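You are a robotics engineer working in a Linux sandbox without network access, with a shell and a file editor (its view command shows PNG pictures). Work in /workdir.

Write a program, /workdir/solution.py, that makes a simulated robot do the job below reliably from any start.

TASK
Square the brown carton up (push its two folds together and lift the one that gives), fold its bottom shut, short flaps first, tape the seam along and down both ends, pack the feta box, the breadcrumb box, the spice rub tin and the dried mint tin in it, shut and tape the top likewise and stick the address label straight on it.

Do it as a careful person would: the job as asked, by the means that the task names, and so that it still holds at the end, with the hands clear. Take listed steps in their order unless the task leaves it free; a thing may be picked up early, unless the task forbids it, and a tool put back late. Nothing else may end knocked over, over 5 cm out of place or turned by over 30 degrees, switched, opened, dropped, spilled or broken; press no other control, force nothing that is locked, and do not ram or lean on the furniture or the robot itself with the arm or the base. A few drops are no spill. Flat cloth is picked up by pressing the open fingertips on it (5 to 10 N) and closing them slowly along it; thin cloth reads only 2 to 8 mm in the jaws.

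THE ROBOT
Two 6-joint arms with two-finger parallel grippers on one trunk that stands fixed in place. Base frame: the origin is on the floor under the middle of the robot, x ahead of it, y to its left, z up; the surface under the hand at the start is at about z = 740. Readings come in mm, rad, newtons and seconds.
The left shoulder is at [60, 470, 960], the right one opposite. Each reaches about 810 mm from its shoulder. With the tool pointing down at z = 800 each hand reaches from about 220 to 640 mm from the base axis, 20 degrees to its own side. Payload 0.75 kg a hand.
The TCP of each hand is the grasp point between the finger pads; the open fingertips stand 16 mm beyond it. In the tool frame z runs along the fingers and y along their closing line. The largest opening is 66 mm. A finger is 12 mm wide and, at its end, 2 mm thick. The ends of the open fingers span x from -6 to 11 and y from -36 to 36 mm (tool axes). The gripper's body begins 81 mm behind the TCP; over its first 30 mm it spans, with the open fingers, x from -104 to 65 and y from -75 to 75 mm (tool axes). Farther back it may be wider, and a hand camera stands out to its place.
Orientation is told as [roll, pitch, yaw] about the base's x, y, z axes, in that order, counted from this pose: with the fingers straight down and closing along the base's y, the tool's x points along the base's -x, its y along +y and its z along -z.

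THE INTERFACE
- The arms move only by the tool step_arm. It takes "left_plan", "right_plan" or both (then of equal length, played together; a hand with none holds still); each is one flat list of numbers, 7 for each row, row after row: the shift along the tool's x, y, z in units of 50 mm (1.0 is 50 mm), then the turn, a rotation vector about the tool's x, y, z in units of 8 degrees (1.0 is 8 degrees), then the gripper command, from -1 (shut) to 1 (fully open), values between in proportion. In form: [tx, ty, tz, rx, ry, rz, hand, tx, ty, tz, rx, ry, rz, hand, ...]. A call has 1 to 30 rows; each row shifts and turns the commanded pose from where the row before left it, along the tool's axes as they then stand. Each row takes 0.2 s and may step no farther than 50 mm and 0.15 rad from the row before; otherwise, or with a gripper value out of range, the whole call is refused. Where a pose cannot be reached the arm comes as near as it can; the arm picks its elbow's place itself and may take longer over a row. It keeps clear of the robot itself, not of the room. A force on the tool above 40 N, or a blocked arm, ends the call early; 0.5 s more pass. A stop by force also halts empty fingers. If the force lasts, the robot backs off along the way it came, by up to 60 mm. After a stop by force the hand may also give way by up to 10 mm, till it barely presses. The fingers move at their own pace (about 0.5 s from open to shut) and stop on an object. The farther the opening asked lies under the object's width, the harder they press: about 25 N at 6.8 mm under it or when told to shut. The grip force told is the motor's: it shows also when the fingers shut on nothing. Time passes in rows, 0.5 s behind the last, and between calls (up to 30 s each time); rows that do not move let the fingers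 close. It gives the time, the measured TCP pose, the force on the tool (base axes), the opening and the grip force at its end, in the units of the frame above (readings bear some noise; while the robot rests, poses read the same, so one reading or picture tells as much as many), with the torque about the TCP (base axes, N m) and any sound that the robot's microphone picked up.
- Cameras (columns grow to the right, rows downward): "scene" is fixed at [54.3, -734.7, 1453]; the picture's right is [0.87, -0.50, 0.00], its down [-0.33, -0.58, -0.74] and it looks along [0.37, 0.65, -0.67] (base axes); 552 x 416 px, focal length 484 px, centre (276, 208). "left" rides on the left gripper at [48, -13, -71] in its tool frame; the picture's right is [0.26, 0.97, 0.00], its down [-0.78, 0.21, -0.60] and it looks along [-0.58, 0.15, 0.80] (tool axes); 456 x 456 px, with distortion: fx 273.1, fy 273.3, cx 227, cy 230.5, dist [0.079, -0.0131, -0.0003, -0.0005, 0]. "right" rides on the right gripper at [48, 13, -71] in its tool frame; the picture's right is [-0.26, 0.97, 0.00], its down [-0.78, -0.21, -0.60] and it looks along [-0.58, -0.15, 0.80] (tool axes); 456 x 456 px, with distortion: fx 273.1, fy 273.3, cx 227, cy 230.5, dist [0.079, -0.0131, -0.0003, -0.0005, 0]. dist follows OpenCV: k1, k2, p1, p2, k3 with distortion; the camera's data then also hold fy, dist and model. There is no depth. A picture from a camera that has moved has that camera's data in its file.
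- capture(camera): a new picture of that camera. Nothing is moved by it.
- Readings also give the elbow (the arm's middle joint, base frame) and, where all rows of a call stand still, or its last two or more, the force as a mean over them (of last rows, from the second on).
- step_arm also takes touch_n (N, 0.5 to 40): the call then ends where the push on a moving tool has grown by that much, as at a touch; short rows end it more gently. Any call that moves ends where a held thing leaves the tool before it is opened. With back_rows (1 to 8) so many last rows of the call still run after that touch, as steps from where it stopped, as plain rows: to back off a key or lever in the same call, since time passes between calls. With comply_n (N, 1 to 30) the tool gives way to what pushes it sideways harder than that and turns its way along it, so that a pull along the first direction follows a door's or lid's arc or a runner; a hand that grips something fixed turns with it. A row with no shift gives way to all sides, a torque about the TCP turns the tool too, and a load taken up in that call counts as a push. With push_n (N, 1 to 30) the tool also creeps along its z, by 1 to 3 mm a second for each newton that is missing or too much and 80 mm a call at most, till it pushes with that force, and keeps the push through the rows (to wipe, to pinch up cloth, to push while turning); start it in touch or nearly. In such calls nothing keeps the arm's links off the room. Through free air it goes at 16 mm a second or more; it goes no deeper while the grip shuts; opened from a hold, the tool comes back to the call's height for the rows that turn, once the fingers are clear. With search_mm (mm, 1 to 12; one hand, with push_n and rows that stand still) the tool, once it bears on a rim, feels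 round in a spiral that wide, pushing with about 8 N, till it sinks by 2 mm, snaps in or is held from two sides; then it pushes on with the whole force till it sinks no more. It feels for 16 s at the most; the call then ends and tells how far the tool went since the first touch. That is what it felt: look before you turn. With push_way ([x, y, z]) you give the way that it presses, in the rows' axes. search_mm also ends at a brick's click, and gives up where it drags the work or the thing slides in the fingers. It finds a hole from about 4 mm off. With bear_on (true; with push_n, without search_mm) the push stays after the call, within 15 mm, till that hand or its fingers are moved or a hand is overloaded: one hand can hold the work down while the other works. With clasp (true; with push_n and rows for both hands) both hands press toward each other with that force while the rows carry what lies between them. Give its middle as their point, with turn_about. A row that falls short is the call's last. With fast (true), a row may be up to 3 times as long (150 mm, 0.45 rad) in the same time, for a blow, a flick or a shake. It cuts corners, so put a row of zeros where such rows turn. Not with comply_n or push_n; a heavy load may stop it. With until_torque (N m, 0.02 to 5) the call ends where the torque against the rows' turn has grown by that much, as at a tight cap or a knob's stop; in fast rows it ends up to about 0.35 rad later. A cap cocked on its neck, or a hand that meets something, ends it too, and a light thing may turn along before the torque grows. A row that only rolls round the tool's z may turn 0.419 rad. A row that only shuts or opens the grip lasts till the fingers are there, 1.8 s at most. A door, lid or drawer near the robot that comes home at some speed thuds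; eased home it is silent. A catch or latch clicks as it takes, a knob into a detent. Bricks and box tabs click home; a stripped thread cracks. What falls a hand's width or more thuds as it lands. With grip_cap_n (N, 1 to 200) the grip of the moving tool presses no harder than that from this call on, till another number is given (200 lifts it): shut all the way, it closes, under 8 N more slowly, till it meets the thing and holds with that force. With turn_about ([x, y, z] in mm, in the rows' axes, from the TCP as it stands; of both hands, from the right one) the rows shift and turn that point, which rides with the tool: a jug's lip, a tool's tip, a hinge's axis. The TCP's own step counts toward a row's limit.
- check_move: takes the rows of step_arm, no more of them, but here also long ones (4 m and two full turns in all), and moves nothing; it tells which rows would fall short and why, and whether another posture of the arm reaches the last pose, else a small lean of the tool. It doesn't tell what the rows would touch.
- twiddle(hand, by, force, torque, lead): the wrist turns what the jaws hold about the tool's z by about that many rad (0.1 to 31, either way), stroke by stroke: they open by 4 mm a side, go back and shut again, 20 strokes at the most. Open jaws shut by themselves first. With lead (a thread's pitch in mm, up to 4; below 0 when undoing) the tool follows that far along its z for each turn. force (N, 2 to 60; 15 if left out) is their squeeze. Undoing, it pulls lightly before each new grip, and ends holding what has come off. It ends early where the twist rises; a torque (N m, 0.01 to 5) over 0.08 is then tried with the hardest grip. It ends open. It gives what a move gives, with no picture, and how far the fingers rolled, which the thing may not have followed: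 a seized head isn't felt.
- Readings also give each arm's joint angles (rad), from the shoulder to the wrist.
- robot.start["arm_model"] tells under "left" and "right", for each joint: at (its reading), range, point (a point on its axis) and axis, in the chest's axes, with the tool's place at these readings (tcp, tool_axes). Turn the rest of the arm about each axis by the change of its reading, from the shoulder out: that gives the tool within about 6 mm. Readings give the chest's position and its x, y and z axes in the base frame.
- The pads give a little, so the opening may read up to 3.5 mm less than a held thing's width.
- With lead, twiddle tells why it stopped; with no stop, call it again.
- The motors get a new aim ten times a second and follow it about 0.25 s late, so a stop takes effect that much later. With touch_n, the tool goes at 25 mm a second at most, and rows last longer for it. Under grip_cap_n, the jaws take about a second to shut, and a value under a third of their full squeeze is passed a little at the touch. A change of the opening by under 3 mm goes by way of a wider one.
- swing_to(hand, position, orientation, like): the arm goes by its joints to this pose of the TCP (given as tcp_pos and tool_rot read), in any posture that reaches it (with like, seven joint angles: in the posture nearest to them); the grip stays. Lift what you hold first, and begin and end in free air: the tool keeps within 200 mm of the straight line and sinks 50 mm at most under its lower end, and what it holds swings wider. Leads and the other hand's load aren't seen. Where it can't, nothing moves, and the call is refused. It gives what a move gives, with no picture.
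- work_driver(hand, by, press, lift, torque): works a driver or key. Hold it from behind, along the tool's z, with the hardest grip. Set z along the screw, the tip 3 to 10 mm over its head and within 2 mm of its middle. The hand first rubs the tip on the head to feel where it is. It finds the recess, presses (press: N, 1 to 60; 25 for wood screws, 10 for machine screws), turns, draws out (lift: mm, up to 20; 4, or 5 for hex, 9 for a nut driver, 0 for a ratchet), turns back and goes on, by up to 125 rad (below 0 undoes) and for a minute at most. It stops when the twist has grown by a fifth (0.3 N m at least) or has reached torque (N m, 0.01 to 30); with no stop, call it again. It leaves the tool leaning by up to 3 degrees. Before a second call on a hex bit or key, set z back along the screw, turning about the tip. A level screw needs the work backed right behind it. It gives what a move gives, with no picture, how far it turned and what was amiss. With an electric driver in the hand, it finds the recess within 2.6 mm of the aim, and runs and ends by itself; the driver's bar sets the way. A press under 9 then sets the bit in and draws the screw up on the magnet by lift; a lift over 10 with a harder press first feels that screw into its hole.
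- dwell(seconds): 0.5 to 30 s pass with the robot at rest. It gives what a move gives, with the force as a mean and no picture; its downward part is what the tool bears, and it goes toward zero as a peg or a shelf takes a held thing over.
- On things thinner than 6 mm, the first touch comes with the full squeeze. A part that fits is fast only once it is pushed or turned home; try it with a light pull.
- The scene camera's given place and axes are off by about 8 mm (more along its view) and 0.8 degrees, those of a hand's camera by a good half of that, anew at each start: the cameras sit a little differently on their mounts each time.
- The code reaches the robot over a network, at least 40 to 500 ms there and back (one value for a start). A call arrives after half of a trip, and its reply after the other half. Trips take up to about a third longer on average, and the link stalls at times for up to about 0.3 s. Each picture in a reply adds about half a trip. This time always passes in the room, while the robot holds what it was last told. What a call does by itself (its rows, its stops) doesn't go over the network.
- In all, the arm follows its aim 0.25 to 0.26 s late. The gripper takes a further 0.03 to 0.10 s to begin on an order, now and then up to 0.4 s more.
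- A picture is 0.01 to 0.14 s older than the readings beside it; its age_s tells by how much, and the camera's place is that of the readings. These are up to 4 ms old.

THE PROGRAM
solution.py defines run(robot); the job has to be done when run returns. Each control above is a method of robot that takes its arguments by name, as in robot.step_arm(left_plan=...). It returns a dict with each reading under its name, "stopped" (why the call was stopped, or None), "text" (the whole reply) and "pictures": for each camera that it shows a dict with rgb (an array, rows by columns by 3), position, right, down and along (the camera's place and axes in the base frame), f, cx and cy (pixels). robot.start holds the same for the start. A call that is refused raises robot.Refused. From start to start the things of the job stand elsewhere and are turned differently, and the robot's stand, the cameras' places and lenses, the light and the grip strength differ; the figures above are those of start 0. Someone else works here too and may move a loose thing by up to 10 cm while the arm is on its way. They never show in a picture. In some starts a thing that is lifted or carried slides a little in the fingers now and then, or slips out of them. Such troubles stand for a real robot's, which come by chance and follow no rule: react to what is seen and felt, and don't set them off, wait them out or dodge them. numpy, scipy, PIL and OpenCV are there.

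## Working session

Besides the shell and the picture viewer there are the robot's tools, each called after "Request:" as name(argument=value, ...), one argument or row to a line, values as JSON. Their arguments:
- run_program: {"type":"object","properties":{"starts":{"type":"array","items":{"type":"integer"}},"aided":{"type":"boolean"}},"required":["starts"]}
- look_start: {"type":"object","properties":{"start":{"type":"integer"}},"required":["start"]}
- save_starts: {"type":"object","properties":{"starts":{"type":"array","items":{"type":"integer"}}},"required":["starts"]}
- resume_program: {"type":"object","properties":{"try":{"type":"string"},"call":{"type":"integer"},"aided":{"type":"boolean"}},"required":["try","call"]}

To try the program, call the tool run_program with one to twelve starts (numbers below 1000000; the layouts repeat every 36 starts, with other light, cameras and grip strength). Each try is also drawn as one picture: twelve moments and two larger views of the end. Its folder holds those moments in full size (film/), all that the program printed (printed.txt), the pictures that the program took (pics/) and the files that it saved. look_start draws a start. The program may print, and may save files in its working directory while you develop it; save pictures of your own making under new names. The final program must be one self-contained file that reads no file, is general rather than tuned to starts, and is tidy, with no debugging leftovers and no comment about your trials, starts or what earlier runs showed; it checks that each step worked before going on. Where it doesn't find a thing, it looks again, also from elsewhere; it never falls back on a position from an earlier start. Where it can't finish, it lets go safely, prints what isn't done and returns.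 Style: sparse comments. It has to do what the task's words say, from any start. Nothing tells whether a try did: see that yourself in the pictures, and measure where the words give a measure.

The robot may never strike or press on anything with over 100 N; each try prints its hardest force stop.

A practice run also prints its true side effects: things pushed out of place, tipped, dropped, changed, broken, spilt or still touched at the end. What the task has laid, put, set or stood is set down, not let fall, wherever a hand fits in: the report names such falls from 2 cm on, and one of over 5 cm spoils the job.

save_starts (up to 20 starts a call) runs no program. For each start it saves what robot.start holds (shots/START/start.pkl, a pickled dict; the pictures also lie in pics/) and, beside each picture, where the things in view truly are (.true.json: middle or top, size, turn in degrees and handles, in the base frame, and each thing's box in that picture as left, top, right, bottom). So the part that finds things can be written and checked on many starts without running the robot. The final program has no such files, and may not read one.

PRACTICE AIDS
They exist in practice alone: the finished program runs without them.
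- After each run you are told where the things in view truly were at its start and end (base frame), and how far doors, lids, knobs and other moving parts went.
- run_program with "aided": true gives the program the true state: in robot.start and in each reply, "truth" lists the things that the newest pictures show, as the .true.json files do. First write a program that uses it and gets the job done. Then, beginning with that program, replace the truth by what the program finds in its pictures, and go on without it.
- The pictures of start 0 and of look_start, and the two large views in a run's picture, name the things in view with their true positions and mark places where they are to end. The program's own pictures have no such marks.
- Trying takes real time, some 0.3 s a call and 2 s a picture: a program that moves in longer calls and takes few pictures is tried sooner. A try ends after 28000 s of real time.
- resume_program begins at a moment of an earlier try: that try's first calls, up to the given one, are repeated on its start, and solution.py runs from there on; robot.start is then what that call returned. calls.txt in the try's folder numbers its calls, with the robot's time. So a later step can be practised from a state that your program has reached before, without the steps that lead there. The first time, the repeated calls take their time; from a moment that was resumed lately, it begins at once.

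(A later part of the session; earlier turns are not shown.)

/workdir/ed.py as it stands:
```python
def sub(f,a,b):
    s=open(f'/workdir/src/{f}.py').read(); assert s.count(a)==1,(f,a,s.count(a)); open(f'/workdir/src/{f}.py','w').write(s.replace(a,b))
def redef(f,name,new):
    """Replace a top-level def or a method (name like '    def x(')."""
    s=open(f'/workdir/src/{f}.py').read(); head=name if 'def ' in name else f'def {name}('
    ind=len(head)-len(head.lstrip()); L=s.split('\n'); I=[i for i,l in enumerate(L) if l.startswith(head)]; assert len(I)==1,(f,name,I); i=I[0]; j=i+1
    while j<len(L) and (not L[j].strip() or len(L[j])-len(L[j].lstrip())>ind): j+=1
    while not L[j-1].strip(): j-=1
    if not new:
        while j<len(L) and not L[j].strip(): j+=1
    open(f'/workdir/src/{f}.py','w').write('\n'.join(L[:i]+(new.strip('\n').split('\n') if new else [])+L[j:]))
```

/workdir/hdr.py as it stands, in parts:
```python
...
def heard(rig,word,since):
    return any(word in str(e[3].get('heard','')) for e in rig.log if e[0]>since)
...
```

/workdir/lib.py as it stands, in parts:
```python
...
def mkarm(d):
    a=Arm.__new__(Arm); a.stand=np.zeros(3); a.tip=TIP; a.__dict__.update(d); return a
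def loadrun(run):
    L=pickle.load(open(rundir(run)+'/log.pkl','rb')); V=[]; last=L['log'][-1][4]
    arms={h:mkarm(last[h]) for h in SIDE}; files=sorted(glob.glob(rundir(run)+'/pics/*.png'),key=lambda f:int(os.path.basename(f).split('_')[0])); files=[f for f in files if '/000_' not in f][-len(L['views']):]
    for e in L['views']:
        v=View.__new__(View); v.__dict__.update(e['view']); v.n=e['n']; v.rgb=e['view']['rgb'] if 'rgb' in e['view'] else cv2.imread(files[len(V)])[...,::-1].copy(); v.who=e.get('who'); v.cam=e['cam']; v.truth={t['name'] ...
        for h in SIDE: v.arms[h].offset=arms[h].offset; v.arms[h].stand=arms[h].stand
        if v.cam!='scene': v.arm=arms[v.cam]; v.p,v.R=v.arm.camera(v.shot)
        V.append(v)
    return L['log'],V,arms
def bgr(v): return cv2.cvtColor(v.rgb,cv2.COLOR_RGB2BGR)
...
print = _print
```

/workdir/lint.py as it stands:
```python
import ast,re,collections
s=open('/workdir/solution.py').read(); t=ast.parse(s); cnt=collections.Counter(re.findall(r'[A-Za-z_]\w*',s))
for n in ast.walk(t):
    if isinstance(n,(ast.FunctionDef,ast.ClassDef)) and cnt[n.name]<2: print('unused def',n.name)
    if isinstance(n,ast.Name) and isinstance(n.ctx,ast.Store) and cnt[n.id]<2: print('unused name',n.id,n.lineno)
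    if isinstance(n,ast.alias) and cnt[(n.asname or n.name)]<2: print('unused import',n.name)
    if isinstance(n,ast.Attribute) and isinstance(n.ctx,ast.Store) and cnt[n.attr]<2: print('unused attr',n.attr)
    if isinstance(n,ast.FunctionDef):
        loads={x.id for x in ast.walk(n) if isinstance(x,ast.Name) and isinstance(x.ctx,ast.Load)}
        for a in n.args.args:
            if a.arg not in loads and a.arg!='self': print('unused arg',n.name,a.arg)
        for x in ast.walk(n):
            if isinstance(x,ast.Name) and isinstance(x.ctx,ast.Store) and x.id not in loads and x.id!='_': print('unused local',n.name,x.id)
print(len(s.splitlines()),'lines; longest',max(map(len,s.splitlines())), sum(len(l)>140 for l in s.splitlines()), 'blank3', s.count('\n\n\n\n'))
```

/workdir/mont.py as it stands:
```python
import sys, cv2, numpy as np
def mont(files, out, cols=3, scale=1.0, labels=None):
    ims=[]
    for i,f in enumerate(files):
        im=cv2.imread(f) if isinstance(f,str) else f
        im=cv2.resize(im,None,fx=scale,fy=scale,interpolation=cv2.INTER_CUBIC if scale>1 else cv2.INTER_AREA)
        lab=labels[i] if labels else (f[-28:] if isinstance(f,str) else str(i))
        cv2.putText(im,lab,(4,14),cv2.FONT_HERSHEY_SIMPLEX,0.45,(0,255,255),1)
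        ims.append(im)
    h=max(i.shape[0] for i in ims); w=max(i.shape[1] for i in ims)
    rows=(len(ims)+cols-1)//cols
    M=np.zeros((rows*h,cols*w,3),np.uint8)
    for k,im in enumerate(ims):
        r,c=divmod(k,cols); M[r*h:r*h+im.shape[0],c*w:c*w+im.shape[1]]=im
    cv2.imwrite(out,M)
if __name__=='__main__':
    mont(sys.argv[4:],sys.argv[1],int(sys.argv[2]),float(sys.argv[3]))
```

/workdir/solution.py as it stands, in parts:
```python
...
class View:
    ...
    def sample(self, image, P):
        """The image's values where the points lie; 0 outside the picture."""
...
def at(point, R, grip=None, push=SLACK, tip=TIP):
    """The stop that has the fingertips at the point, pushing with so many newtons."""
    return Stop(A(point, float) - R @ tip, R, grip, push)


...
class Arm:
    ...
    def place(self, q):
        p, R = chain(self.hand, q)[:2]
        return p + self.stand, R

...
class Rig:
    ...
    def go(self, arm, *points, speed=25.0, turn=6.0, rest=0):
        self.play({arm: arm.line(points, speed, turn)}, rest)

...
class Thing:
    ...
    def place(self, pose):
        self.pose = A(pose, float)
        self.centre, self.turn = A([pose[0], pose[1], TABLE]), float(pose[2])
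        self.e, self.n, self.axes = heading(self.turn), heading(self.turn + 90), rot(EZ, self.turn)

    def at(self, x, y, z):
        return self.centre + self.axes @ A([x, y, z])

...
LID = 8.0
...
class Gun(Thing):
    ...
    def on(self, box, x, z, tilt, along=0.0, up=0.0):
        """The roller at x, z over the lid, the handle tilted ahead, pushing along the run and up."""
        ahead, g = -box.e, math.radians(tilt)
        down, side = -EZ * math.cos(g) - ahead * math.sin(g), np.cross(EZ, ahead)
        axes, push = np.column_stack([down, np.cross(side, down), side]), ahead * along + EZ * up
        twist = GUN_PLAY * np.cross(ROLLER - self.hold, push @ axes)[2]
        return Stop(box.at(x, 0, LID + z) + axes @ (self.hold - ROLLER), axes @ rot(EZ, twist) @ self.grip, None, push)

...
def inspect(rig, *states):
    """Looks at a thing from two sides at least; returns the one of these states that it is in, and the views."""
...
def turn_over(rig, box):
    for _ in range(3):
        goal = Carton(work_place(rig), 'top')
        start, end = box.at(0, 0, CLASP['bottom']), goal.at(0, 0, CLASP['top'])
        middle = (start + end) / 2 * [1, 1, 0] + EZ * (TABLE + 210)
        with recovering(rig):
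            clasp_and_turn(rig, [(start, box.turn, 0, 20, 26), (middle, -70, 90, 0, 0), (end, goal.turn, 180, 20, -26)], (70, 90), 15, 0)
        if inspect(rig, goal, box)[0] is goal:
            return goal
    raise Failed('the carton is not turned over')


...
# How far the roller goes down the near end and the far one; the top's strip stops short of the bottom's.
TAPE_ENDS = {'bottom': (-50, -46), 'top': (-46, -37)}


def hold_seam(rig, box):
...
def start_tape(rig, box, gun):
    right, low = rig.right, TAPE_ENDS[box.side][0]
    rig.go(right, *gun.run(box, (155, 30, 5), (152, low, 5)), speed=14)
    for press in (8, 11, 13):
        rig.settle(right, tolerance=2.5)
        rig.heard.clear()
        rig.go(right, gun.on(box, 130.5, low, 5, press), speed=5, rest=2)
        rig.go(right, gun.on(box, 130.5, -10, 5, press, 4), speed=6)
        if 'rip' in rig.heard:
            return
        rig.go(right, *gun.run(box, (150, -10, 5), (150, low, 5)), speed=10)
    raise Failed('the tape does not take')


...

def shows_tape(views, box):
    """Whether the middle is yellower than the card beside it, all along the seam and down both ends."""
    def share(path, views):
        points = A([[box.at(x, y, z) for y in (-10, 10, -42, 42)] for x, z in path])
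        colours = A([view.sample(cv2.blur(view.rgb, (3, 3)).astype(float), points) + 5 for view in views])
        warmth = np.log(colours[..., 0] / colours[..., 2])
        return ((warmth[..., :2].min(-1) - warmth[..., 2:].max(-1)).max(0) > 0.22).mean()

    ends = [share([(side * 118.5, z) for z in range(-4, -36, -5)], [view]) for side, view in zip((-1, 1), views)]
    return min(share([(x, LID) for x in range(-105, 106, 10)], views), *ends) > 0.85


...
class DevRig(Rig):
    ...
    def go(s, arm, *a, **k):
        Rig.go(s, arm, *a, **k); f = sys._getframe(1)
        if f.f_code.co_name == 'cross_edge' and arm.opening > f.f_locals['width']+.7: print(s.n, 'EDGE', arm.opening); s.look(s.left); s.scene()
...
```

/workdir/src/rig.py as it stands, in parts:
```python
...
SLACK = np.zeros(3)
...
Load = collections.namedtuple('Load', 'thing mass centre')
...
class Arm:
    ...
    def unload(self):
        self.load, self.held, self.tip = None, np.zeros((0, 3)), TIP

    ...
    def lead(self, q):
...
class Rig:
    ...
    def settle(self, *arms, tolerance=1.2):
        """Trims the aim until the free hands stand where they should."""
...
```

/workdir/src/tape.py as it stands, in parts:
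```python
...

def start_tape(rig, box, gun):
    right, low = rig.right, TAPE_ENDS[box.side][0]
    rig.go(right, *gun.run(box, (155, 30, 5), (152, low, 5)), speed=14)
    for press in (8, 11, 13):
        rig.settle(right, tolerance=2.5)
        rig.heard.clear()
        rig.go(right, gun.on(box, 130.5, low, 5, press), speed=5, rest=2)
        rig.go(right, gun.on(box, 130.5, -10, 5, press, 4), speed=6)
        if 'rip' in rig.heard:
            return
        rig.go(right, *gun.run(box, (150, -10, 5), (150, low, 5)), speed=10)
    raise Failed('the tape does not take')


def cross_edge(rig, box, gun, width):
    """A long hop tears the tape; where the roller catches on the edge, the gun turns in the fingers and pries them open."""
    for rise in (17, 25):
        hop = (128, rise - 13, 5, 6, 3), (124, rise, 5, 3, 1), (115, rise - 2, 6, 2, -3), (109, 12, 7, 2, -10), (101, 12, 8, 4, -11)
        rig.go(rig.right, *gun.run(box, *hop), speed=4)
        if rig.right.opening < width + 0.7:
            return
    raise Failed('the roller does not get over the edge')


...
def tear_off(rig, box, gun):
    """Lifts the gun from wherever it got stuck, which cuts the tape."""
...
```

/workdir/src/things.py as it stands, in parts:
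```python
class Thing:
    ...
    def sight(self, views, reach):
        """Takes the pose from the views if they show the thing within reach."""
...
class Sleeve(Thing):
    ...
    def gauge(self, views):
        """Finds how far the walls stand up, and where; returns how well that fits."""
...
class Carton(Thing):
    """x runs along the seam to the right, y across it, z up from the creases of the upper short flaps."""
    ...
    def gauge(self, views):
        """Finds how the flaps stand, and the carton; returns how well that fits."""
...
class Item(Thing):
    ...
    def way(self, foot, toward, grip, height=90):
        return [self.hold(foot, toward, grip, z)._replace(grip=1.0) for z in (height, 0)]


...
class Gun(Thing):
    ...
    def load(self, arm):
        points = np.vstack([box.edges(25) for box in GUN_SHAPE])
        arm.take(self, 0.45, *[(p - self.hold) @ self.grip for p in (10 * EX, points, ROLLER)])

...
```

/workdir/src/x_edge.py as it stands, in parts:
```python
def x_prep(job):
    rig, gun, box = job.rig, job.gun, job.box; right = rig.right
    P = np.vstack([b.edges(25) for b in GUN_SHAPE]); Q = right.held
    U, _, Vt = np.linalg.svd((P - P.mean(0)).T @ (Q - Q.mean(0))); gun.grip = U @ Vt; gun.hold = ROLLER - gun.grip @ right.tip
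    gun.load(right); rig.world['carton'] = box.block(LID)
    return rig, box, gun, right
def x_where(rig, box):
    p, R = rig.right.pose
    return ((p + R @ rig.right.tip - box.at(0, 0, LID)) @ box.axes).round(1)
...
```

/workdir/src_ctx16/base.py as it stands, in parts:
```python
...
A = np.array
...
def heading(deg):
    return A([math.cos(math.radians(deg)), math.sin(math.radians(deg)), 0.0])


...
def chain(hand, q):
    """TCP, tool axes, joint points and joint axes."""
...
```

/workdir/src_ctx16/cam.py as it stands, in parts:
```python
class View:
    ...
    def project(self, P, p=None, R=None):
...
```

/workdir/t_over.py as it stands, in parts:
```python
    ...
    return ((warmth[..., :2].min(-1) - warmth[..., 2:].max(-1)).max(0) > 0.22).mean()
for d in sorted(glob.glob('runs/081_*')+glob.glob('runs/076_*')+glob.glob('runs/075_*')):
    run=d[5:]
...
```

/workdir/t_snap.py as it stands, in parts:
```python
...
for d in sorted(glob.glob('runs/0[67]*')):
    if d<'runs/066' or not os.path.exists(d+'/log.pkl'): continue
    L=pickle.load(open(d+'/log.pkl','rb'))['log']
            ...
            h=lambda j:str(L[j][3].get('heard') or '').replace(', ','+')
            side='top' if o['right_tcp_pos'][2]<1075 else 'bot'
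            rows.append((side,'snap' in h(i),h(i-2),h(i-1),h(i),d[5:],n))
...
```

```bash
cd /workdir; cat > t_snap2.py <<'EOF'
from lib import *
rows=[]
e=heading(-52)
for d in sorted(glob.glob('runs/0[678]*')):
    if d<'runs/066' or not os.path.exists(d+'/log.pkl') or 'runs/077'<d<'runs/081': continue
    L=pickle.load(open(d+'/log.pkl','rb'))['log']
    for i,(n,name,kw,o,arms,who) in enumerate(L):
        if who==['cross_edge'] and L[i-1][5]==['start_tape']:
            h=lambda j:str(L[j][3].get('heard') or '').replace(', ','+')
            side='top' if o['right_tcp_pos'][2]<1075 else 'bot'
            def miss(j):
                a=mkarm(L[j][4]['right']); m=a.miss
                return m@e,m[2]
            rows.append((side,round(miss(i-1)[0],1),'SNAP' if 'snap' in h(i) else '    ',np.round([*miss(i-2),*miss(i-1),*miss(i)],0).astype(int).tolist(),h(i-2),h(i-1),h(i),d[5:],n))
for r in sorted(rows):
    if r[0]=='top' or r[2]=='SNAP': print(*r)
print(np.percentile([r[1] for r in rows if r[0]=='bot'],[0,10,50,90,100]))
EOF
python3 t_snap2.py
```

```text
bot -9.2 SNAP [-7, -7, -9, 0, -8, 2]  rip snap+rip 075_start233 173
top -9.1      [-9, -4, -9, 2, -7, -4] rip rip rip+rip 069_start133 479
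top -8.6 SNAP [-8, -5, -9, 2, -4, -1] rip  snap+rip 076_start240 569
top -8.6 SNAP [-7, -5, -9, 3, -4, 1] rip+snap+rip snap+rip snap+rip+rip 081_start270 540
top -8.5      [-7, -2, -9, 3, -6, 0] rip rip rip+rip 069_start143 543
top -8.5 SNAP [-8, -5, -9, -1, -5, -2] rip rip snap+rip 073_start186 503
top -8.4      [-8, -3, -8, 2, -7, -2] rip rip rip 070_start138 516
top -8.3 SNAP [-8, -6, -8, 1, -6, 1] rip+snap+rip snap+rip snap+rip+rip 076_start240 679
top -8.2      [-8, -3, -8, 4, -6, -4] rip rip rip 076_start260 550
top -8.1      [-8, -5, -8, 2, -5, -4] rip  rip+rip 074_start213 470
top -8.1      [-8, -3, -8, 2, -6, -1] rip rip+rip rip 076_start240 727
top -8.1      [-7, -2, -8, 3, -8, -2] rip rip rip+rip 070_start172 469
top -8.1      [-7, -2, -8, 6, -5, -4] rip rip rip+rip 068_start84 507
top -7.9      [-8, -4, -8, 1, -6, -1] rip rip rip 070_start147 488
top -7.9      [-8, -4, -8, 3, -6, 0] rip rip rip+rip 073_start161 625
top -7.9 SNAP [-7, -4, -8, 3, -5, -4] rip  snap+rip 076_start260 501
top -7.8 SNAP [-8, -6, -8, 2, -5, -3] rip  snap+rip 081_start270 490
top -7.8 SNAP [-8, -4, -8, 1, -5, -4] rip  snap+rip 076_start260 457
top -7.7      [-7, -5, -8, 1, -5, -1] rip rip rip 073_start186 554
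top -7.7      [-7, -4, -8, 1, -6, 3] rip rip rip 070_start167 525
top -7.7      [-7, -4, -8, 5, -6, -5] rip rip rip+rip 070_start168 520
top -7.7      [-6, -2, -8, 3, -8, -3] rip rip rip 073_start174 478
top -7.5      [-7, -3, -8, 3, -5, -3] rip rip rip+rip 081_start273 477
top -7.4 SNAP [-6, -5, -7, 3, -4, 1] rip  snap+rip+rip 081_start270 584
top -7.3      [-5, -4, -7, 3, -7, -6] rip rip rip 070_start176 459
top -7.2      [-7, -5, -7, 1, -5, 1] rip rip rip+rip+rip 076_start266 480
top -7.2      [-6, -3, -7, 2, -4, -3] rip rip rip+rip 069_start129 611
top -7.1      [-6, -2, -7, 1, -6, -1] rip rip rip 068_start77 494
top -7.0      [-7, -3, -7, 3, -5, 0] rip  rip+rip 076_start240 617
top -7.0      [-6, -4, -7, 2, -6, -3] rip rip rip 068_start92 502
top -7.0      [-5, -3, -7, 3, -6, -1] rip rip rip+rip 074_start200 563
top -6.9      [-6, -7, -7, 1, -8, -3] rip  rip+rip 075_start220 523
top -6.8      [-7, -7, -7, -1, -6, 0] rip rip rip+rip 070_start175 519
top -6.8      [-7, -3, -7, 2, -4, 0] rip  rip+rip 081_start270 632
top -6.8      [-5, -2, -7, 3, -7, -3] rip rip rip+rip 074_start190 462
top -6.8 SNAP [-7, -3, -7, 2, -5, -1] rip  snap+rip+rip 081_start270 446
top -6.7      [-6, -4, -7, 4, -6, -6] rip rip rip 075_start228 466
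top -6.6      [-5, -3, -7, 4, -7, -5] rip rip rip 081_start284 453
top -6.6      [-5, -2, -7, 1, -5, -3] rip rip rip 081_start301 479
top -6.6      [-5, -2, -7, 4, -7, -4] rip rip rip+rip 074_start202 492
top -6.6      [-4, -1, -7, 3, -6, -3] rip rip rip+rip 073_start181 473
top -6.5      [-7, -5, -7, 0, -6, -3] rip rip rip 069_start137 474
top -6.5      [-6, -3, -6, 3, -5, 6] rip+snap+rip snap+rip rip 074_start207 467
top -6.4      [-7, -2, -6, 1, -4, 0] rip rip rip 067_start78 496
top -6.4      [-6, -2, -6, 4, -6, -2] rip rip rip+rip 081_start298 499
top -6.3      [-6, -5, -6, 0, -4, -1] rip rip rip+rip 081_start295 464
top -6.3      [-6, -5, -6, 1, -6, -4] rip rip rip+rip 067_start91 480
top -6.3      [-6, -4, -6, 1, -6, -2] rip rip rip+rip 069_start130 537
top -6.3      [-6, -3, -6, 1, -7, -3] rip rip rip 076_start251 454
top -6.3      [-5, -4, -6, 2, -6, -3] rip rip rip 076_start243 490
top -6.3      [-5, -3, -6, 1, -6, -2] rip rip rip+rip 068_start76 507
top -6.3      [-5, -2, -6, 2, -7, -1] rip rip rip 076_start246 488
top -6.2      [-5, -6, -6, 1, -5, 5] rip+snap+rip snap+rip rip 068_start81 463
top -6.2      [-5, -1, -6, 4, -6, -4] rip rip rip+rip 068_start73 908
top -6.1      [-6, -4, -6, 0, -6, -4] rip rip rip+rip 074_start214 487
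top -6.1      [-6, -4, -6, 1, -4, -2] rip rip rip+rip 081_start281 438
top -6.1 SNAP [-5, -3, -6, 4, -4, -4] rip  snap+rip 069_start129 565
top -6.0      [-6, -5, -6, 0, -6, -1] rip rip rip+rip 075_start218 442
top -6.0      [-6, -2, -6, 3, -5, 1] rip rip rip 075_start205 453
top -6.0      [-5, -5, -6, -2, -4, -2] rip rip rip 075_start222 536
top -6.0      [-5, -2, -6, 2, -6, -2] rip rip rip+rip 070_start171 485
top -5.9      [-4, -6, -6, 0, -3, -3] rip rip rip+rip 081_start290 485
top -5.8      [-6, -6, -6, 0, -5, -3] rip rip rip 074_start211 484
top -5.8      [-5, -4, -6, 0, -4, -4] rip rip rip+rip 076_start263 504
top -5.8      [-5, -2, -6, 0, -3, 1] rip rip rip 069_start121 487
top -5.8      [-4, -1, -6, 3, -3, 1] rip rip rip+rip 068_start72 485
top -5.7      [-4, -1, -6, 3, -4, 3] rip rip rip+rip 081_start277 470
top -5.7      [-2, -2, -6, 0, -4, -2] rip rip rip 075_start229 505
top -5.7 SNAP [-5, -6, -6, 0, -3, 0] rip  snap+rip 069_start129 518
top -5.6      [-4, -3, -6, 1, -5, 0] rip rip rip 076_start249 504
top -5.6 SNAP [-6, -4, -6, 1, -3, -2] rip rip snap+rip 069_start129 473
top -5.5      [-5, -4, -6, 1, -6, -3] rip rip rip 069_start119 519
top -5.5      [-5, -2, -6, 5, -6, -3] rip rip rip+rip 069_start115 463
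top -5.5      [-3, -3, -6, 1, -4, -1] rip rip rip 074_start197 557
top -5.4      [-5, -3, -5, 3, -4, -1] rip rip rip 073_start194 528
top -5.4      [-4, -3, -5, 1, -6, -5] rip rip rip+rip 068_start80 466
top -5.2      [-6, -3, -5, 0, -5, -2] rip rip rip 074_start209 520
top -5.2      [-4, -3, -5, 1, -4, -3] rip rip rip 075_start216 471
top -4.6      [-4, -4, -5, 3, -5, -2] rip rip rip+rip 075_start224 472
[-11.1   -8.    -6.7   -5.32  -4.  ]
```

```bash
cd /workdir; cat > t_z.py <<'EOF'
from lib import *
ims=[];names=[]
for run,ns in (('081_start270',(449,493,543,587)),('076_start260',range(457,462)),('076_start240',range(569,574)),('069_start129',range(473,478)),('073_start186',range(503,508))):
    log,V,arms=loadrun(run)
    for v in V:
        if v.cam=='scene' and v.n in ns:
            u=v.project(A([388+118*.616,-218-118*.788,830])).astype(int); w,h=40,40
            im=np.pad(bgr(v),((200,200),(200,200),(0,0)))[u[1]+200-h:u[1]+200+h,u[0]+200-w:u[0]+200+w]
            ims.append(cv2.resize(im,None,fx=5,fy=5,interpolation=cv2.INTER_CUBIC)); names.append(f'{run[-3:]} {v.n}')
mont(ims,'v/a.png',4,1,names)
log,V,arms=loadrun('081_start270')
for n,name,kw,o,A_,*who in log:
    if n==444:
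        a=mkarm(A_['right']); q=a.goal; a.way=np.zeros(6); a.load=getattr(a,'load',None)
        print(a.tip,a.push)
        l1=a.lead(q); a.push=SLACK; l0=a.lead(q)
        p1,R1=chain('right',q+l1)[:2]; p0,R0=chain('right',q+l0)[:2]
        print('lead at tcp',(p1-p0)@heading(-52),'at tip',(p1+R1@a.tip-p0-R0@a.tip)@heading(-52))
EOF
python3 t_z.py
```

```text
[123.82  31.   138.14] [-4.93  6.3   0.  ]Traceback (most recent call last):
  File "/workdir/t_z.py", line 16, in <module>
    l1=a.lead(q); a.push=SLACK; l0=a.lead(q)
  File "/workdir/src/rig.py", line 111, in lead
    masses.append((p + R @ self.load.centre, self.load.mass, 6))
                           ^^^^^^^^^^^^^^^^
AttributeError: 'tuple' object has no attribute 'centre'
```

View /workdir/v/a.png

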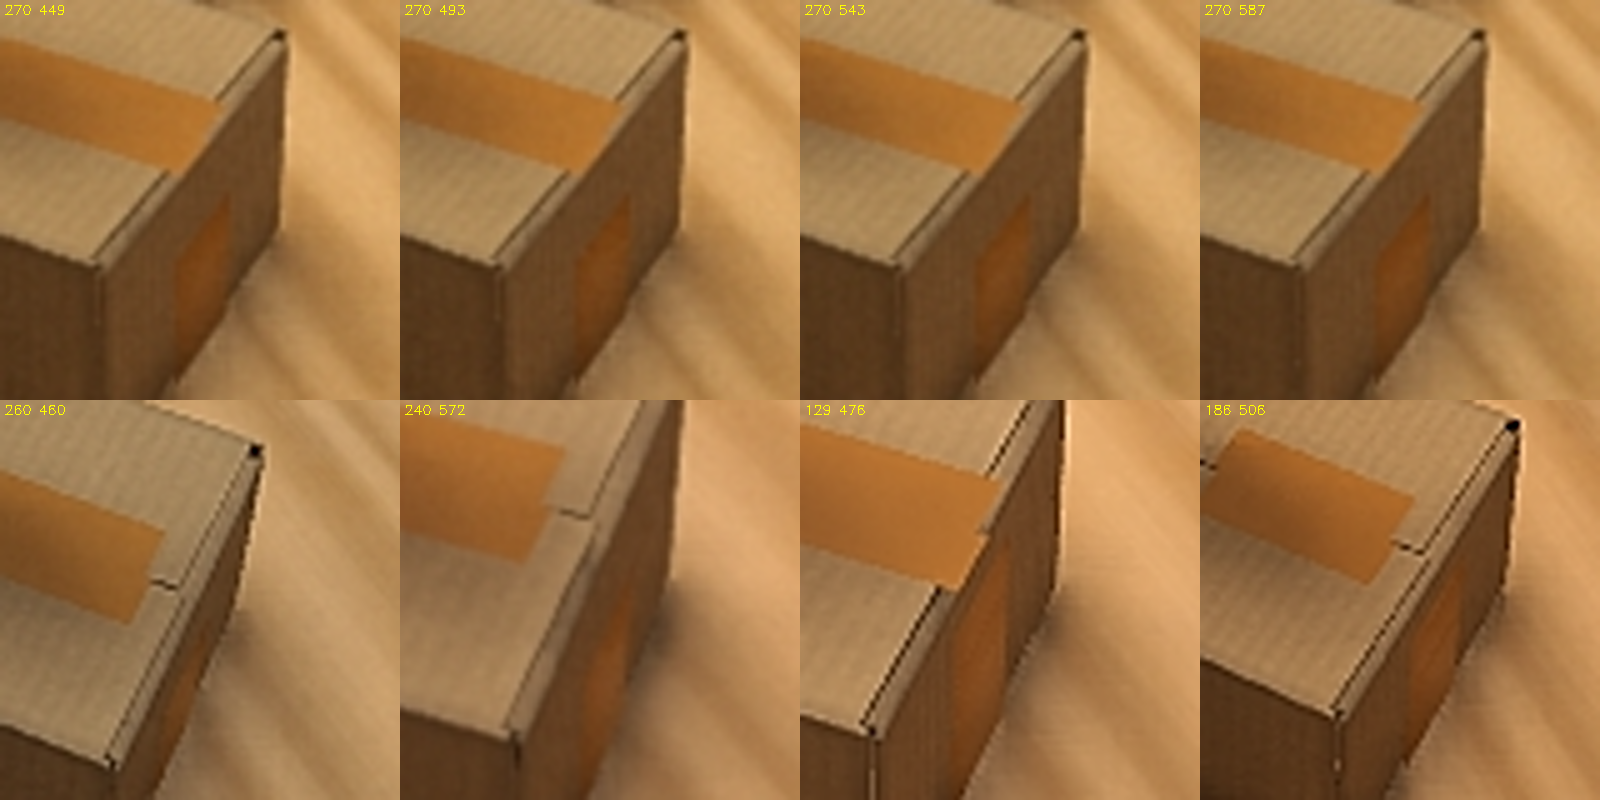

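```bash
cd /workdir; cat > t_z.py <<'EOF'
from lib import *
e=heading(-52)
for run,ns in (('081_start270',(444,445,446,488,489,630,631)),('081_start273',(475,476,477)),('081_start277',(468,469,470)),('081_start290',(483,484))):
  log,V,arms=loadrun(run)
  for n,name,kw,o,A_,*who in log:
    if n in ns:
        a=mkarm(A_['right']); q=a.goal; way=a.way.copy(); a.load=Load(*a.load) if len(a.load)==3 else Load(None,*a.load); push=a.push
        tip=lambda q:(lambda p,R:p+R@a.tip)(*chain('right',q)[:2])
        l1=a.lead(q); a.push=SLACK; l0=a.lead(q); a.way=np.zeros(6); l2=a.lead(q)
        print(run,n,'push',(push@e).round(1),'lead tip',((tip(q+l1)-tip(q+l0))@e).round(1),'drag',((tip(q+l0)-tip(q+l2))@e).round(1),'miss tcp',(a.miss@e).round(1),'miss tip',((tip(a.q)-tip(q))@e).round(1),way.round(1),np.degrees(a.q-q).round(2), a.force@e)
EOF
python3 t_z.py
```

```text
081_start270 444 push -8.0 lead tip -19.3 drag -4.3 miss tcp -6.8 miss tip -6.7 [ 1. -1.  1.  1.  1.  1.] [ 0.2  -0.14  0.51  1.3   1.02 -2.7 ] 7.067757801928436
081_start270 445 push -8.0 lead tip -18.0 drag 1.4 miss tcp -6.8 miss tip -6.4 [ 0.1 -1.  -1.  -1.   1.   1. ] [ 0.36 -0.37 -0.01  1.16  0.88 -2.05] 4.353871709958766
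081_start270 446 push -4.0 lead tip -12.0 drag -0.9 miss tcp -5.0 miss tip -6.0 [ 1. -1.  1. -1. -1.  1.] [ 0.2  -0.94  1.28  1.   -0.23 -0.98] 3.7481614357066557
081_start270 488 push -8.0 lead tip -19.1 drag -4.3 miss tcp -8.1 miss tip -8.5 [ 1. -1.  1.  1.  1.  1.] [ 0.36  0.09  0.46  0.55  1.52 -1.97] 9.09197726969795
081_start270 489 push -8.0 lead tip -17.9 drag 1.4 miss tcp -7.8 miss tip -7.7 [ 0.1 -1.  -1.  -1.   1.   1. ] [ 0.41 -0.23 -0.13  1.45  1.1  -2.41] 4.11746848387675
081_start270 630 push -8.0 lead tip -19.2 drag -4.3 miss tcp -7.3 miss tip -6.7 [ 1. -1.  1.  1.  1.  1.] [ 0.35  0.03  0.08  0.67  1.47 -2.31] 8.683224765334868
081_start270 631 push -8.0 lead tip -17.9 drag 1.4 miss tcp -6.8 miss tip -6.9 [ 0.1 -1.  -1.  -1.   1.   1. ] [ 0.29  0.06 -0.56  1.34  1.57 -2.46] 2.8886333334938197
081_start273 475 push -8.0 lead tip -18.7 drag -4.1 miss tcp -7.2 miss tip -5.5 [ 1. -1.  1.  1.  1.  1.] [ 0.48 -0.24  0.62  0.48  0.75 -2.2 ] 9.25206722068768
081_start273 476 push -8.0 lead tip -17.7 drag 1.3 miss tcp -7.5 miss tip -6.4 [ 0.1 -1.  -1.  -1.   1.   1. ] [ 0.53 -0.37 -0.15  1.11  0.83 -2.26] 4.641979719525102
081_start273 477 push -4.0 lead tip -11.7 drag -1.0 miss tcp -4.6 miss tip -6.8 [ 1. -1.  1. -1. -1.  1.] [ 0.2  -0.49  0.88  0.85  0.21 -0.44] 3.8540588029436815
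081_start277 468 push -8.0 lead tip -19.1 drag -4.3 miss tcp -3.7 miss tip 0.6 [ 1. -1.  1.  1.  1.  1.] [ 0.33 -0.08  0.03 -0.7   0.79 -1.59] 9.796301184432524
081_start277 469 push -8.0 lead tip -17.7 drag 1.2 miss tcp -5.7 miss tip -2.3 [ 0.1 -1.  -1.  -1.   1.   1. ] [ 0.61 -0.16 -0.59 -0.35  1.18 -1.38] 5.809248722375465
081_start277 470 push -4.0 lead tip -11.8 drag -0.9 miss tcp -4.4 miss tip -4.5 [ 1. -1.  1. -1. -1.  1.] [ 0.45 -0.77  0.18 -0.05  0.49  0.15] 4.083088465245838
081_start290 483 push -8.0 lead tip -19.0 drag -4.4 miss tcp -4.5 miss tip -3.1 [ 1. -1.  1.  1.  1.  1.] [-0.02  0.26  0.41  0.55  1.17 -2.63] 9.468747718673203
081_start290 484 push -8.0 lead tip -17.4 drag 1.3 miss tcp -5.9 miss tip -4.5 [ 0.1 -1.  -1.  -1.   1.   1. ] [ 0.43 -0.03 -0.36  0.01  1.44 -1.43] 3.661896959540823
```

```bash
cd /workdir; cat src/x_edge.py; cat mk.sh; cat runs/080_start260/printed.txt | tail -20; ls runs/080_start260; grep -n "resume\|RESUME" src/dev.py; head -c 600 runs/080_start260/calls.txt; tail -3 runs/080_start260/calls.txt | cut -c1-200
```

```text
def x_prep(job):
    rig, gun, box = job.rig, job.gun, job.box; right = rig.right
    P = np.vstack([b.edges(25) for b in GUN_SHAPE]); Q = right.held
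    U, _, Vt = np.linalg.svd((P - P.mean(0)).T @ (Q - Q.mean(0))); gun.grip = U @ Vt; gun.hold = ROLLER - gun.grip @ right.tip
    gun.load(right); rig.world['carton'] = box.block(LID)
    return rig, box, gun, right
def x_where(rig, box):
    p, R = rig.right.pose
    return ((p + R @ rig.right.tip - box.at(0, 0, LID)) @ box.axes).round(1)
def x_try(job):
    rig, box, gun, right = x_prep(job); low = LOW
    def go(*pts, **k):
        rig.heard.clear(); rig.go(right, *gun.run(box, *pts), **k); print(pts[-1], x_where(rig, box), right.force.round(), right.opening, rig.heard)
    go((155, 30, 5), (152, low, 5), speed=14); rig.settle(right, tolerance=2.5)
    go((130.5, low, 5, 8), speed=5, rest=2)
    for pts, sp in PATH: go(*pts, speed=sp)
    go((60, 12, 12, 4, -11), speed=9); tear_off(rig, box, gun)
    right.unload()
#!/bin/bash
cd /workdir; for f in base cam body rig calib see things square carry fold tape pack label main $2; do cat src/$f.py; echo; echo; done > solution.py
[ "$1" = final ] || { cat src/dev.py >> solution.py; echo -e "$1" >> solution.py; }
python3 -m py_compile solution.py
(152, -42, 5) [151.7  -5.2 -43.7] [ 0. -0. -0.] 22.0 []
(130.5, -42, 5, 8) [115.1  -3.8 -44.4] [11. -2. -5.] 22.9 ['rip']
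(130.5, -10, 5, 8, 4) [113.3   0.3  -7.4] [ 4. -0. -9.] 23.0 []
(109, 12, 7, 2, -10) [103.7  -6.2   8.8] [8. 2. 6.] 22.0 ['rip']
(101, 12, 8, 4, -11) [90.5 -6.4  9.1] [6. 0. 8.] 22.0 ['rip']
(60, 12, 12, 4, -11) [51.3 -8.9  8.5] [6. 1. 7.] 22.0 ['rip']
460 SOUND ['tear_off'] snap
calls.txt
ck_9.pkl
film
film.png
log.pkl
notes.txt
pics
printed.txt
solution.py
87:    if globals().get('RESUME'): first = rig.restore(job, RESUME)
1 1.5 s swing_to
2 2.9 s swing_to
3 3.9 s step_arm
4 4.0 s capture
5 7.0 s step_arm
6 7.2 s capture
7 9.0 s step_arm
8 9.2 s capture
9 11.7 s step_arm
10 11.8 s capture
11 15.3 s step_arm
12 15.4 s capture
13 19.6 s step_arm
14 19.7 s capture
15 23.4 s step_arm
16 23.6 s capture
17 26.3 s step_arm
18 26.4 s capture
19 28.6 s step_arm
20 28.7 s capture
21 31.6 s step_arm
22 31.8 s capture
23 37.7 s step_arm
24 37.8 s capture
25 40.4 s step_arm
26 40.5 s capture
27 48.6 s step_arm
28 48.8 s capture
29 51.1 s step_arm
30 51.2 s capture
31 53.4 s step_arm
32 53.5 s capture
33 67.8 s capture
34 74.459 908.2 s step_arm
460 912.9 s step_arm
461 913.0 s capture
```

```bash
cd /workdir; mkdir -p src_ctx17; cp src/*.py src_ctx17/; tail -8 runs/080_start260/solution.py; python3 - <<'EOF'
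from ed import *
sub('tape',"""TAPE_ENDS = {'bottom': (-50, -46), 'top': (-46, -37)}
""","""TAPE_ENDS = {'bottom': (-50, -46), 'top': (-46, -37)}
CLIMB_PUSH = {'bottom': 0.0, 'top': 2.5}
""")
sub('tape',"""        rig.go(right, gun.on(box, 130.5, -10, 5, press, 4), speed=6)
""","""        rig.go(right, *[gun.on(box, 130.5, z, 5, press + CLIMB_PUSH[box.side], 4) for z in (low + 6, -10)], speed=6)
""")
redef('tape','shows_tape','''def tape_share(views, box, path):
    """How much of the path, in x and z, is yellower than the card on both sides of it."""
    points = A([[box.at(x, y, z) for y in (-10, 10, -42, 42)] for x, z in path])
    colours = A([view.sample(cv2.blur(view.rgb, (3, 3)).astype(float), points) + 5 for view in views])
    warmth = np.log(colours[..., 0] / colours[..., 2])
    return ((warmth[..., :2].min(-1) - warmth[..., 2:].max(-1)).max(0) > 0.22).mean()


def shows_tape(views, box):
    """Whether there is tape all along the seam and down both ends; the first two views show the ends."""
    ends = [tape_share([view], box, [(side * 118.5, z) for z in range(-4, -36, -5)]) for side, view in zip((-1, 1), views)]
    return min(tape_share(views, box, SEAM), *ends) > 0.85
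''')
sub('tape',"CLIMB_PUSH = {","SEAM = [(x, LID) for x in range(-105, 106, 10)]\nCLIMB_PUSH = {")
sub('carry',"""        if inspect(rig, goal, box)[0] is goal:
            return goal
""","""        state, views = inspect(rig, goal, box)
        if state is box and tape_share(views, box, SEAM) < 0.4:  # shut or open, its outline is much the same
            goal.place(box.pose)
            state = inspect(rig, goal)[0]
        if state is goal:
            return goal
""")
EOF
grep -n "def open_wide" -A32 src/fold.py
```

```text
        if not globals().get('STAY'): job.clear_hands()
    finally: rig.save()
RESUME="/workdir/runs/076_start260/ck_452.pkl"
LAST=9
STAY=1
STEP={8:x_try}
LOW=-42
PATH=[([(130.5,-10,5,8,4)],6),([(128,4,5,6,3),(124,17,5,3,1),(115,15,6,2,-3),(109,12,7,2,-10)],4),([(101,12,8,4,-11)],4)]
170:def open_wide(rig, box):
171-    for _ in range(3):
172-        centre_up(rig, box)
173-        with recovering(rig):
174-            spread_long_flaps(rig, box)
175-        inspect(rig, box)
176-        if max(box.long) < -35:
177-            return
178-    raise Failed('the long flaps do not stay out of the way')
```

```bash
cd /workdir; python3 - <<'EOF'
from ed import *
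sub('carry',"""        state, views = inspect(rig, goal, box)
        if state is box and tape_share(views, box, SEAM) < 0.4:  # shut or open, its outline is much the same
            goal.place(box.pose)
            state = inspect(rig, goal)[0]
        if state is goal:
            return goal
""","""        seen, views = inspect(rig, goal, box)
        box.place(seen.pose)
        goal.place(seen.pose)
        if tape_share(views, box, SEAM) < 0.4:  # the outline is much the same either way up
            return goal if seen is goal else inspect(rig, goal)[0]
""")
EOF
cat > t_o2.py <<'EOF'
from lib import *
for run,n in (('081_start287',235),('081_start287',269),('081_start287',252),('075_start222',251)):
    log,V,arms=loadrun(run); vs=[v for v in V if v.cam!='scene' and v.n<=n][-2:]
    g=Carton((394,-215,-52),'top'); b=Carton((394,-215,-52),'bottom',90,90)
    print(run,n,g.gauge(vs),g.pose,g.short,g.long,g.sight(vs,12),'|',b.gauge(vs),b.pose,tape_share(vs,b,SEAM))
EOF
python3 t_o2.py
cat >> src/x_edge.py <<'EOF'
def x_try2(job):
    rig, box, gun, right = x_prep(job); low = -46
    def go(*pts, **k):
        rig.heard.clear(); rig.go(right, *gun.run(box, *pts), **k); print(pts[-1], x_where(rig, box), right.force.round(), (right.force@box.e).round(1), right.opening, rig.heard)
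    go((155, 30, 5), (152, low, 5), speed=14); rig.settle(right, tolerance=2.5)
    go((130.5, low, 5, 8), speed=5, rest=2)
    for pts, sp in PATH: go(*pts, speed=sp)
    go((60, 12, 12, 4, -11), speed=9); tear_off(rig, box, gun)
    right.unload()
EOF
./mk.sh 'RESUME="/workdir/runs/076_start260/ck_452.pkl"\nLAST=9\nSTAY=1\nSTEP={8:x_try2}\nPATH=[([(130.5,-40,5,10.5,4),(130.5,-10,5,10.5,4)],6),([(128,4,5,6,3),(124,17,5,3,1),(115,15,6,2,-3),(109,12,7,2,-10),(101,12,8,4,-11)],4)]' x_edge
```

```text
081_start287 235 0.33277588839658845 [ 396.25 -215.    -51.2 ] [0.0, -3.0] [0.0, 0.0] True | 0.3578274931520016 [ 396.38 -214.62  -50.8 ] 0.0
081_start287 269 0.33075442702628083 [ 395.88 -216.5   -51.2 ] [0.0, 0.0] [0.0, -3.0] True | 0.33045764446830095 [ 396.75 -215.    -50.9 ] 0.0
081_start287 252 0.18817323230243382 [ 394. -215.  -52.] [0.0, 0.0] [0.0, 0.0] False | 0.3602315844324703 [ 396.38 -213.12  -49.5 ] 1.0
075_start222 251 0.3455882936593064 [ 400.12 -215.75  -53.7 ] [-3.0, 0.0] [0.0, 0.0] True | 0.36592011371823846 [ 398.   -214.75  -53.1 ] 0.0
```

Request:
resume_program(
  try="076_start260",
  call=452,
  aided=true,
)

```text
start 260: the program ran to its end; ended at 912 s after 8 calls; force stops 0; side effects: kit carton back top is still touched; kit carton front top is still touched; kit gun is still touched; picture: runs/082_start260/film.png
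truly, at the start (base frame, mm): brown carton middle [498.0, -216.0, 742.0], turned -104.0 degrees; feta box middle [431.0, 212.0, 766.0], turned -94.0 degrees; brown carton inside top [454.0, -205.0, 823.0], turned -104.0 degrees; breadcrumb box middle [335.0, 218.0, 768.0], turned -94.0 degrees; spice rub tin middle [424.0, 102.0, 767.0], turned 176.0 degrees; dried mint tin middle [328.0, 108.0, 769.0], turned 176.0 degrees; address label middle [570.0, 53.0, 815.0], turned -60.0 degrees; goods board middle [380.0, 167.0, 744.0], turned 176.0 degrees; brown carton left bottom flap middle [421.0, -161.0, 748.0], turned to 0.0 degrees (shut 90.0, open 0.0); brown carton front bottom flap middle [409.0, -194.0, 742.0], turned to 0.0 degrees (shut 90.0, open 0.0); label feeder middle [592.0, 66.0, 777.0], turned -60.0 degrees; brown carton left wall middle [506.0, -182.0, 748.0], turned to 2.0 degrees (shut 90.0, open 0.0); brown carton back bottom flap middle [371.0, -349.0, 751.0], turned to 0.0 degrees (shut 90.0, open 0.0); brown carton right bottom flap middle [367.0, -384.0, 745.0], turned to -0.0 degrees (shut 90.0, open 0.0); brown carton back wall middle [460.0, -371.0, 751.0], turned to 178.0 degrees (shut 90.0, open 0.0); brown carton left top flap middle [591.0, -202.0, 748.0], turned to 0.0 degrees (shut 90.0, open 0.0)
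truly, at the end (base frame, mm): address label middle [570.0, 53.0, 815.0], turned -60.0 degrees; brown carton left top flap middle [345.0, -157.0, 839.0], turned to 90.4 degrees (shut 90.0, open 0.0); red tape gun middle [414.0, -254.0, 1130.0], turned -55.0 degrees; brown carton front top flap middle [422.0, -192.0, 843.0], turned to 90.3 degrees (shut 90.0, open 0.0); brown carton back top flap middle [359.0, -245.0, 843.0], turned to 90.3 degrees (shut 90.0, open 0.0); brown carton left wall middle [319.0, -126.0, 792.0], turned to 88.8 degrees (shut 90.0, open 0.0); brown carton back wall middle [326.0, -269.0, 792.0], turned to 91.2 degrees (shut 90.0, open 0.0); brown carton right top flap middle [436.0, -279.0, 839.0], turned to 90.4 degrees (shut 90.0, open 0.0); brown carton right wall middle [461.0, -311.0, 792.0], turned to 88.8 degrees (shut 90.0, open 0.0); label feeder middle [592.0, 66.0, 777.0], turned -60.0 degrees; goods board middle [380.0, 167.0, 744.0], turned 176.0 degrees; carton leaflet middle [776.0, -268.0, 873.0], turned -93.0 degrees
truly, parts that move: brown carton left bottom flap turns from 90 (shut) to 0 (open) degrees: 0 at the start, 0 to 0 on the way, 0 at the end; brown carton front bottom flap turns from 90 (shut) to 0 (open) degrees: 0 at the start, 0 to 0 on the way, 0 at the end; brown carton left wall turns from 90 (shut) to 0 (open) degrees: 2 at the start, 2 to 88.8 on the way, 88.8 at the end; brown carton back bottom flap turns from 90 (shut) to 0 (open) degrees: 0 at the start, 0 to 0 on the way, 0 at the end; brown carton right bottom flap turns from 90 (shut) to 0 (open) degrees: -0 at the start, -0 to -0 on the way, -0 at the end; brown carton back wall turns from 90 (shut) to 0 (open) degrees: 178 at the start, 91.2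 to 178 on the way, 91.2 at the end; brown carton left top flap turns from 90 (shut) to 0 (open) degrees: 0 at the start, 0 to 90.4 on the way, 90.4 at the end; brown carton front top flap turns from 90 (shut) to 0 (open) degrees: 90.3 at the start, 90.3 to 90.3 on the way, 90.3 at the end
(152, -46, 5) [151.3  -6.8 -48.6] [ 0. -0.  0.] 0.5 22.0 []
(130.5, -46, 5, 8) [115.6  -4.5 -48.6] [11. -2. -5.] 8.6 22.9 ['rip']
(130.5, -10, 5, 10.5, 4) [112.3  -1.1  -8.3] [  5.  -3. -10.] 5.2 23.2 ['rip']
(101, 12, 8, 4, -11) [89.5 -6.3  8.8] [8. 1. 7.] 3.7 22.0 ['rip']
(60, 12, 12, 4, -11) [50.5 -9.1  9.1] [5. 1. 6.] 2.0 22.0 ['rip']
459 SOUND ['tear_off'] snap
```

```bash
cd /workdir; cat hall.sh; grep -n "recovering" harness.py src/dev.py | head; (time SEED=5 X=x_relay.py timeout 250 ./hall.sh 4 9 2 14 2>&1 | tail -20 | cut -c1-250); ./mk.sh final; python3 lint.py; wc -l solution.py
```

```text
#!/bin/bash
cd /workdir; export OMP_NUM_THREADS=1 OPENBLAS_NUM_THREADS=1; a=$1; b=$2; shift 2; S=${@:-$(seq 0 35)}
echo $S | tr ' ' '\n' | xargs -P2 -n2 python3 harness.py $a $b | sort -n
2 EXC AttributeError("'int' object has no attribute 'sample'")<FrameSummary file /workdir/src/tape.py, line 211 in tape_share> t=480 p=27 cpu=6
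14 EXC AttributeError("'int' object has no attribute 'sample'")<FrameSummary file /workdir/src/tape.py, line 211 in tape_share> t=479 p=27 cpu=5
2410 lines; longest 166 6 blank3 1
2410 solution.py
real	0m11.323s
user	0m11.208s
sys	0m0.044s
```

```bash
cd /workdir; grep -n "shows_tape\|def fake\|inspect\|G\[" harness.py | head -20
```

```text
23:SKIP=('play','go','both','settle','travel','fingers','point_camera','lookouts','choose','<listcomp>','withdraw','stack','who','check','inspect','locate','__exit__')
53:Item.shows_in=lambda *a:True; gun_error=lambda *a:(0,0); shows_tape=lambda *a:True
```

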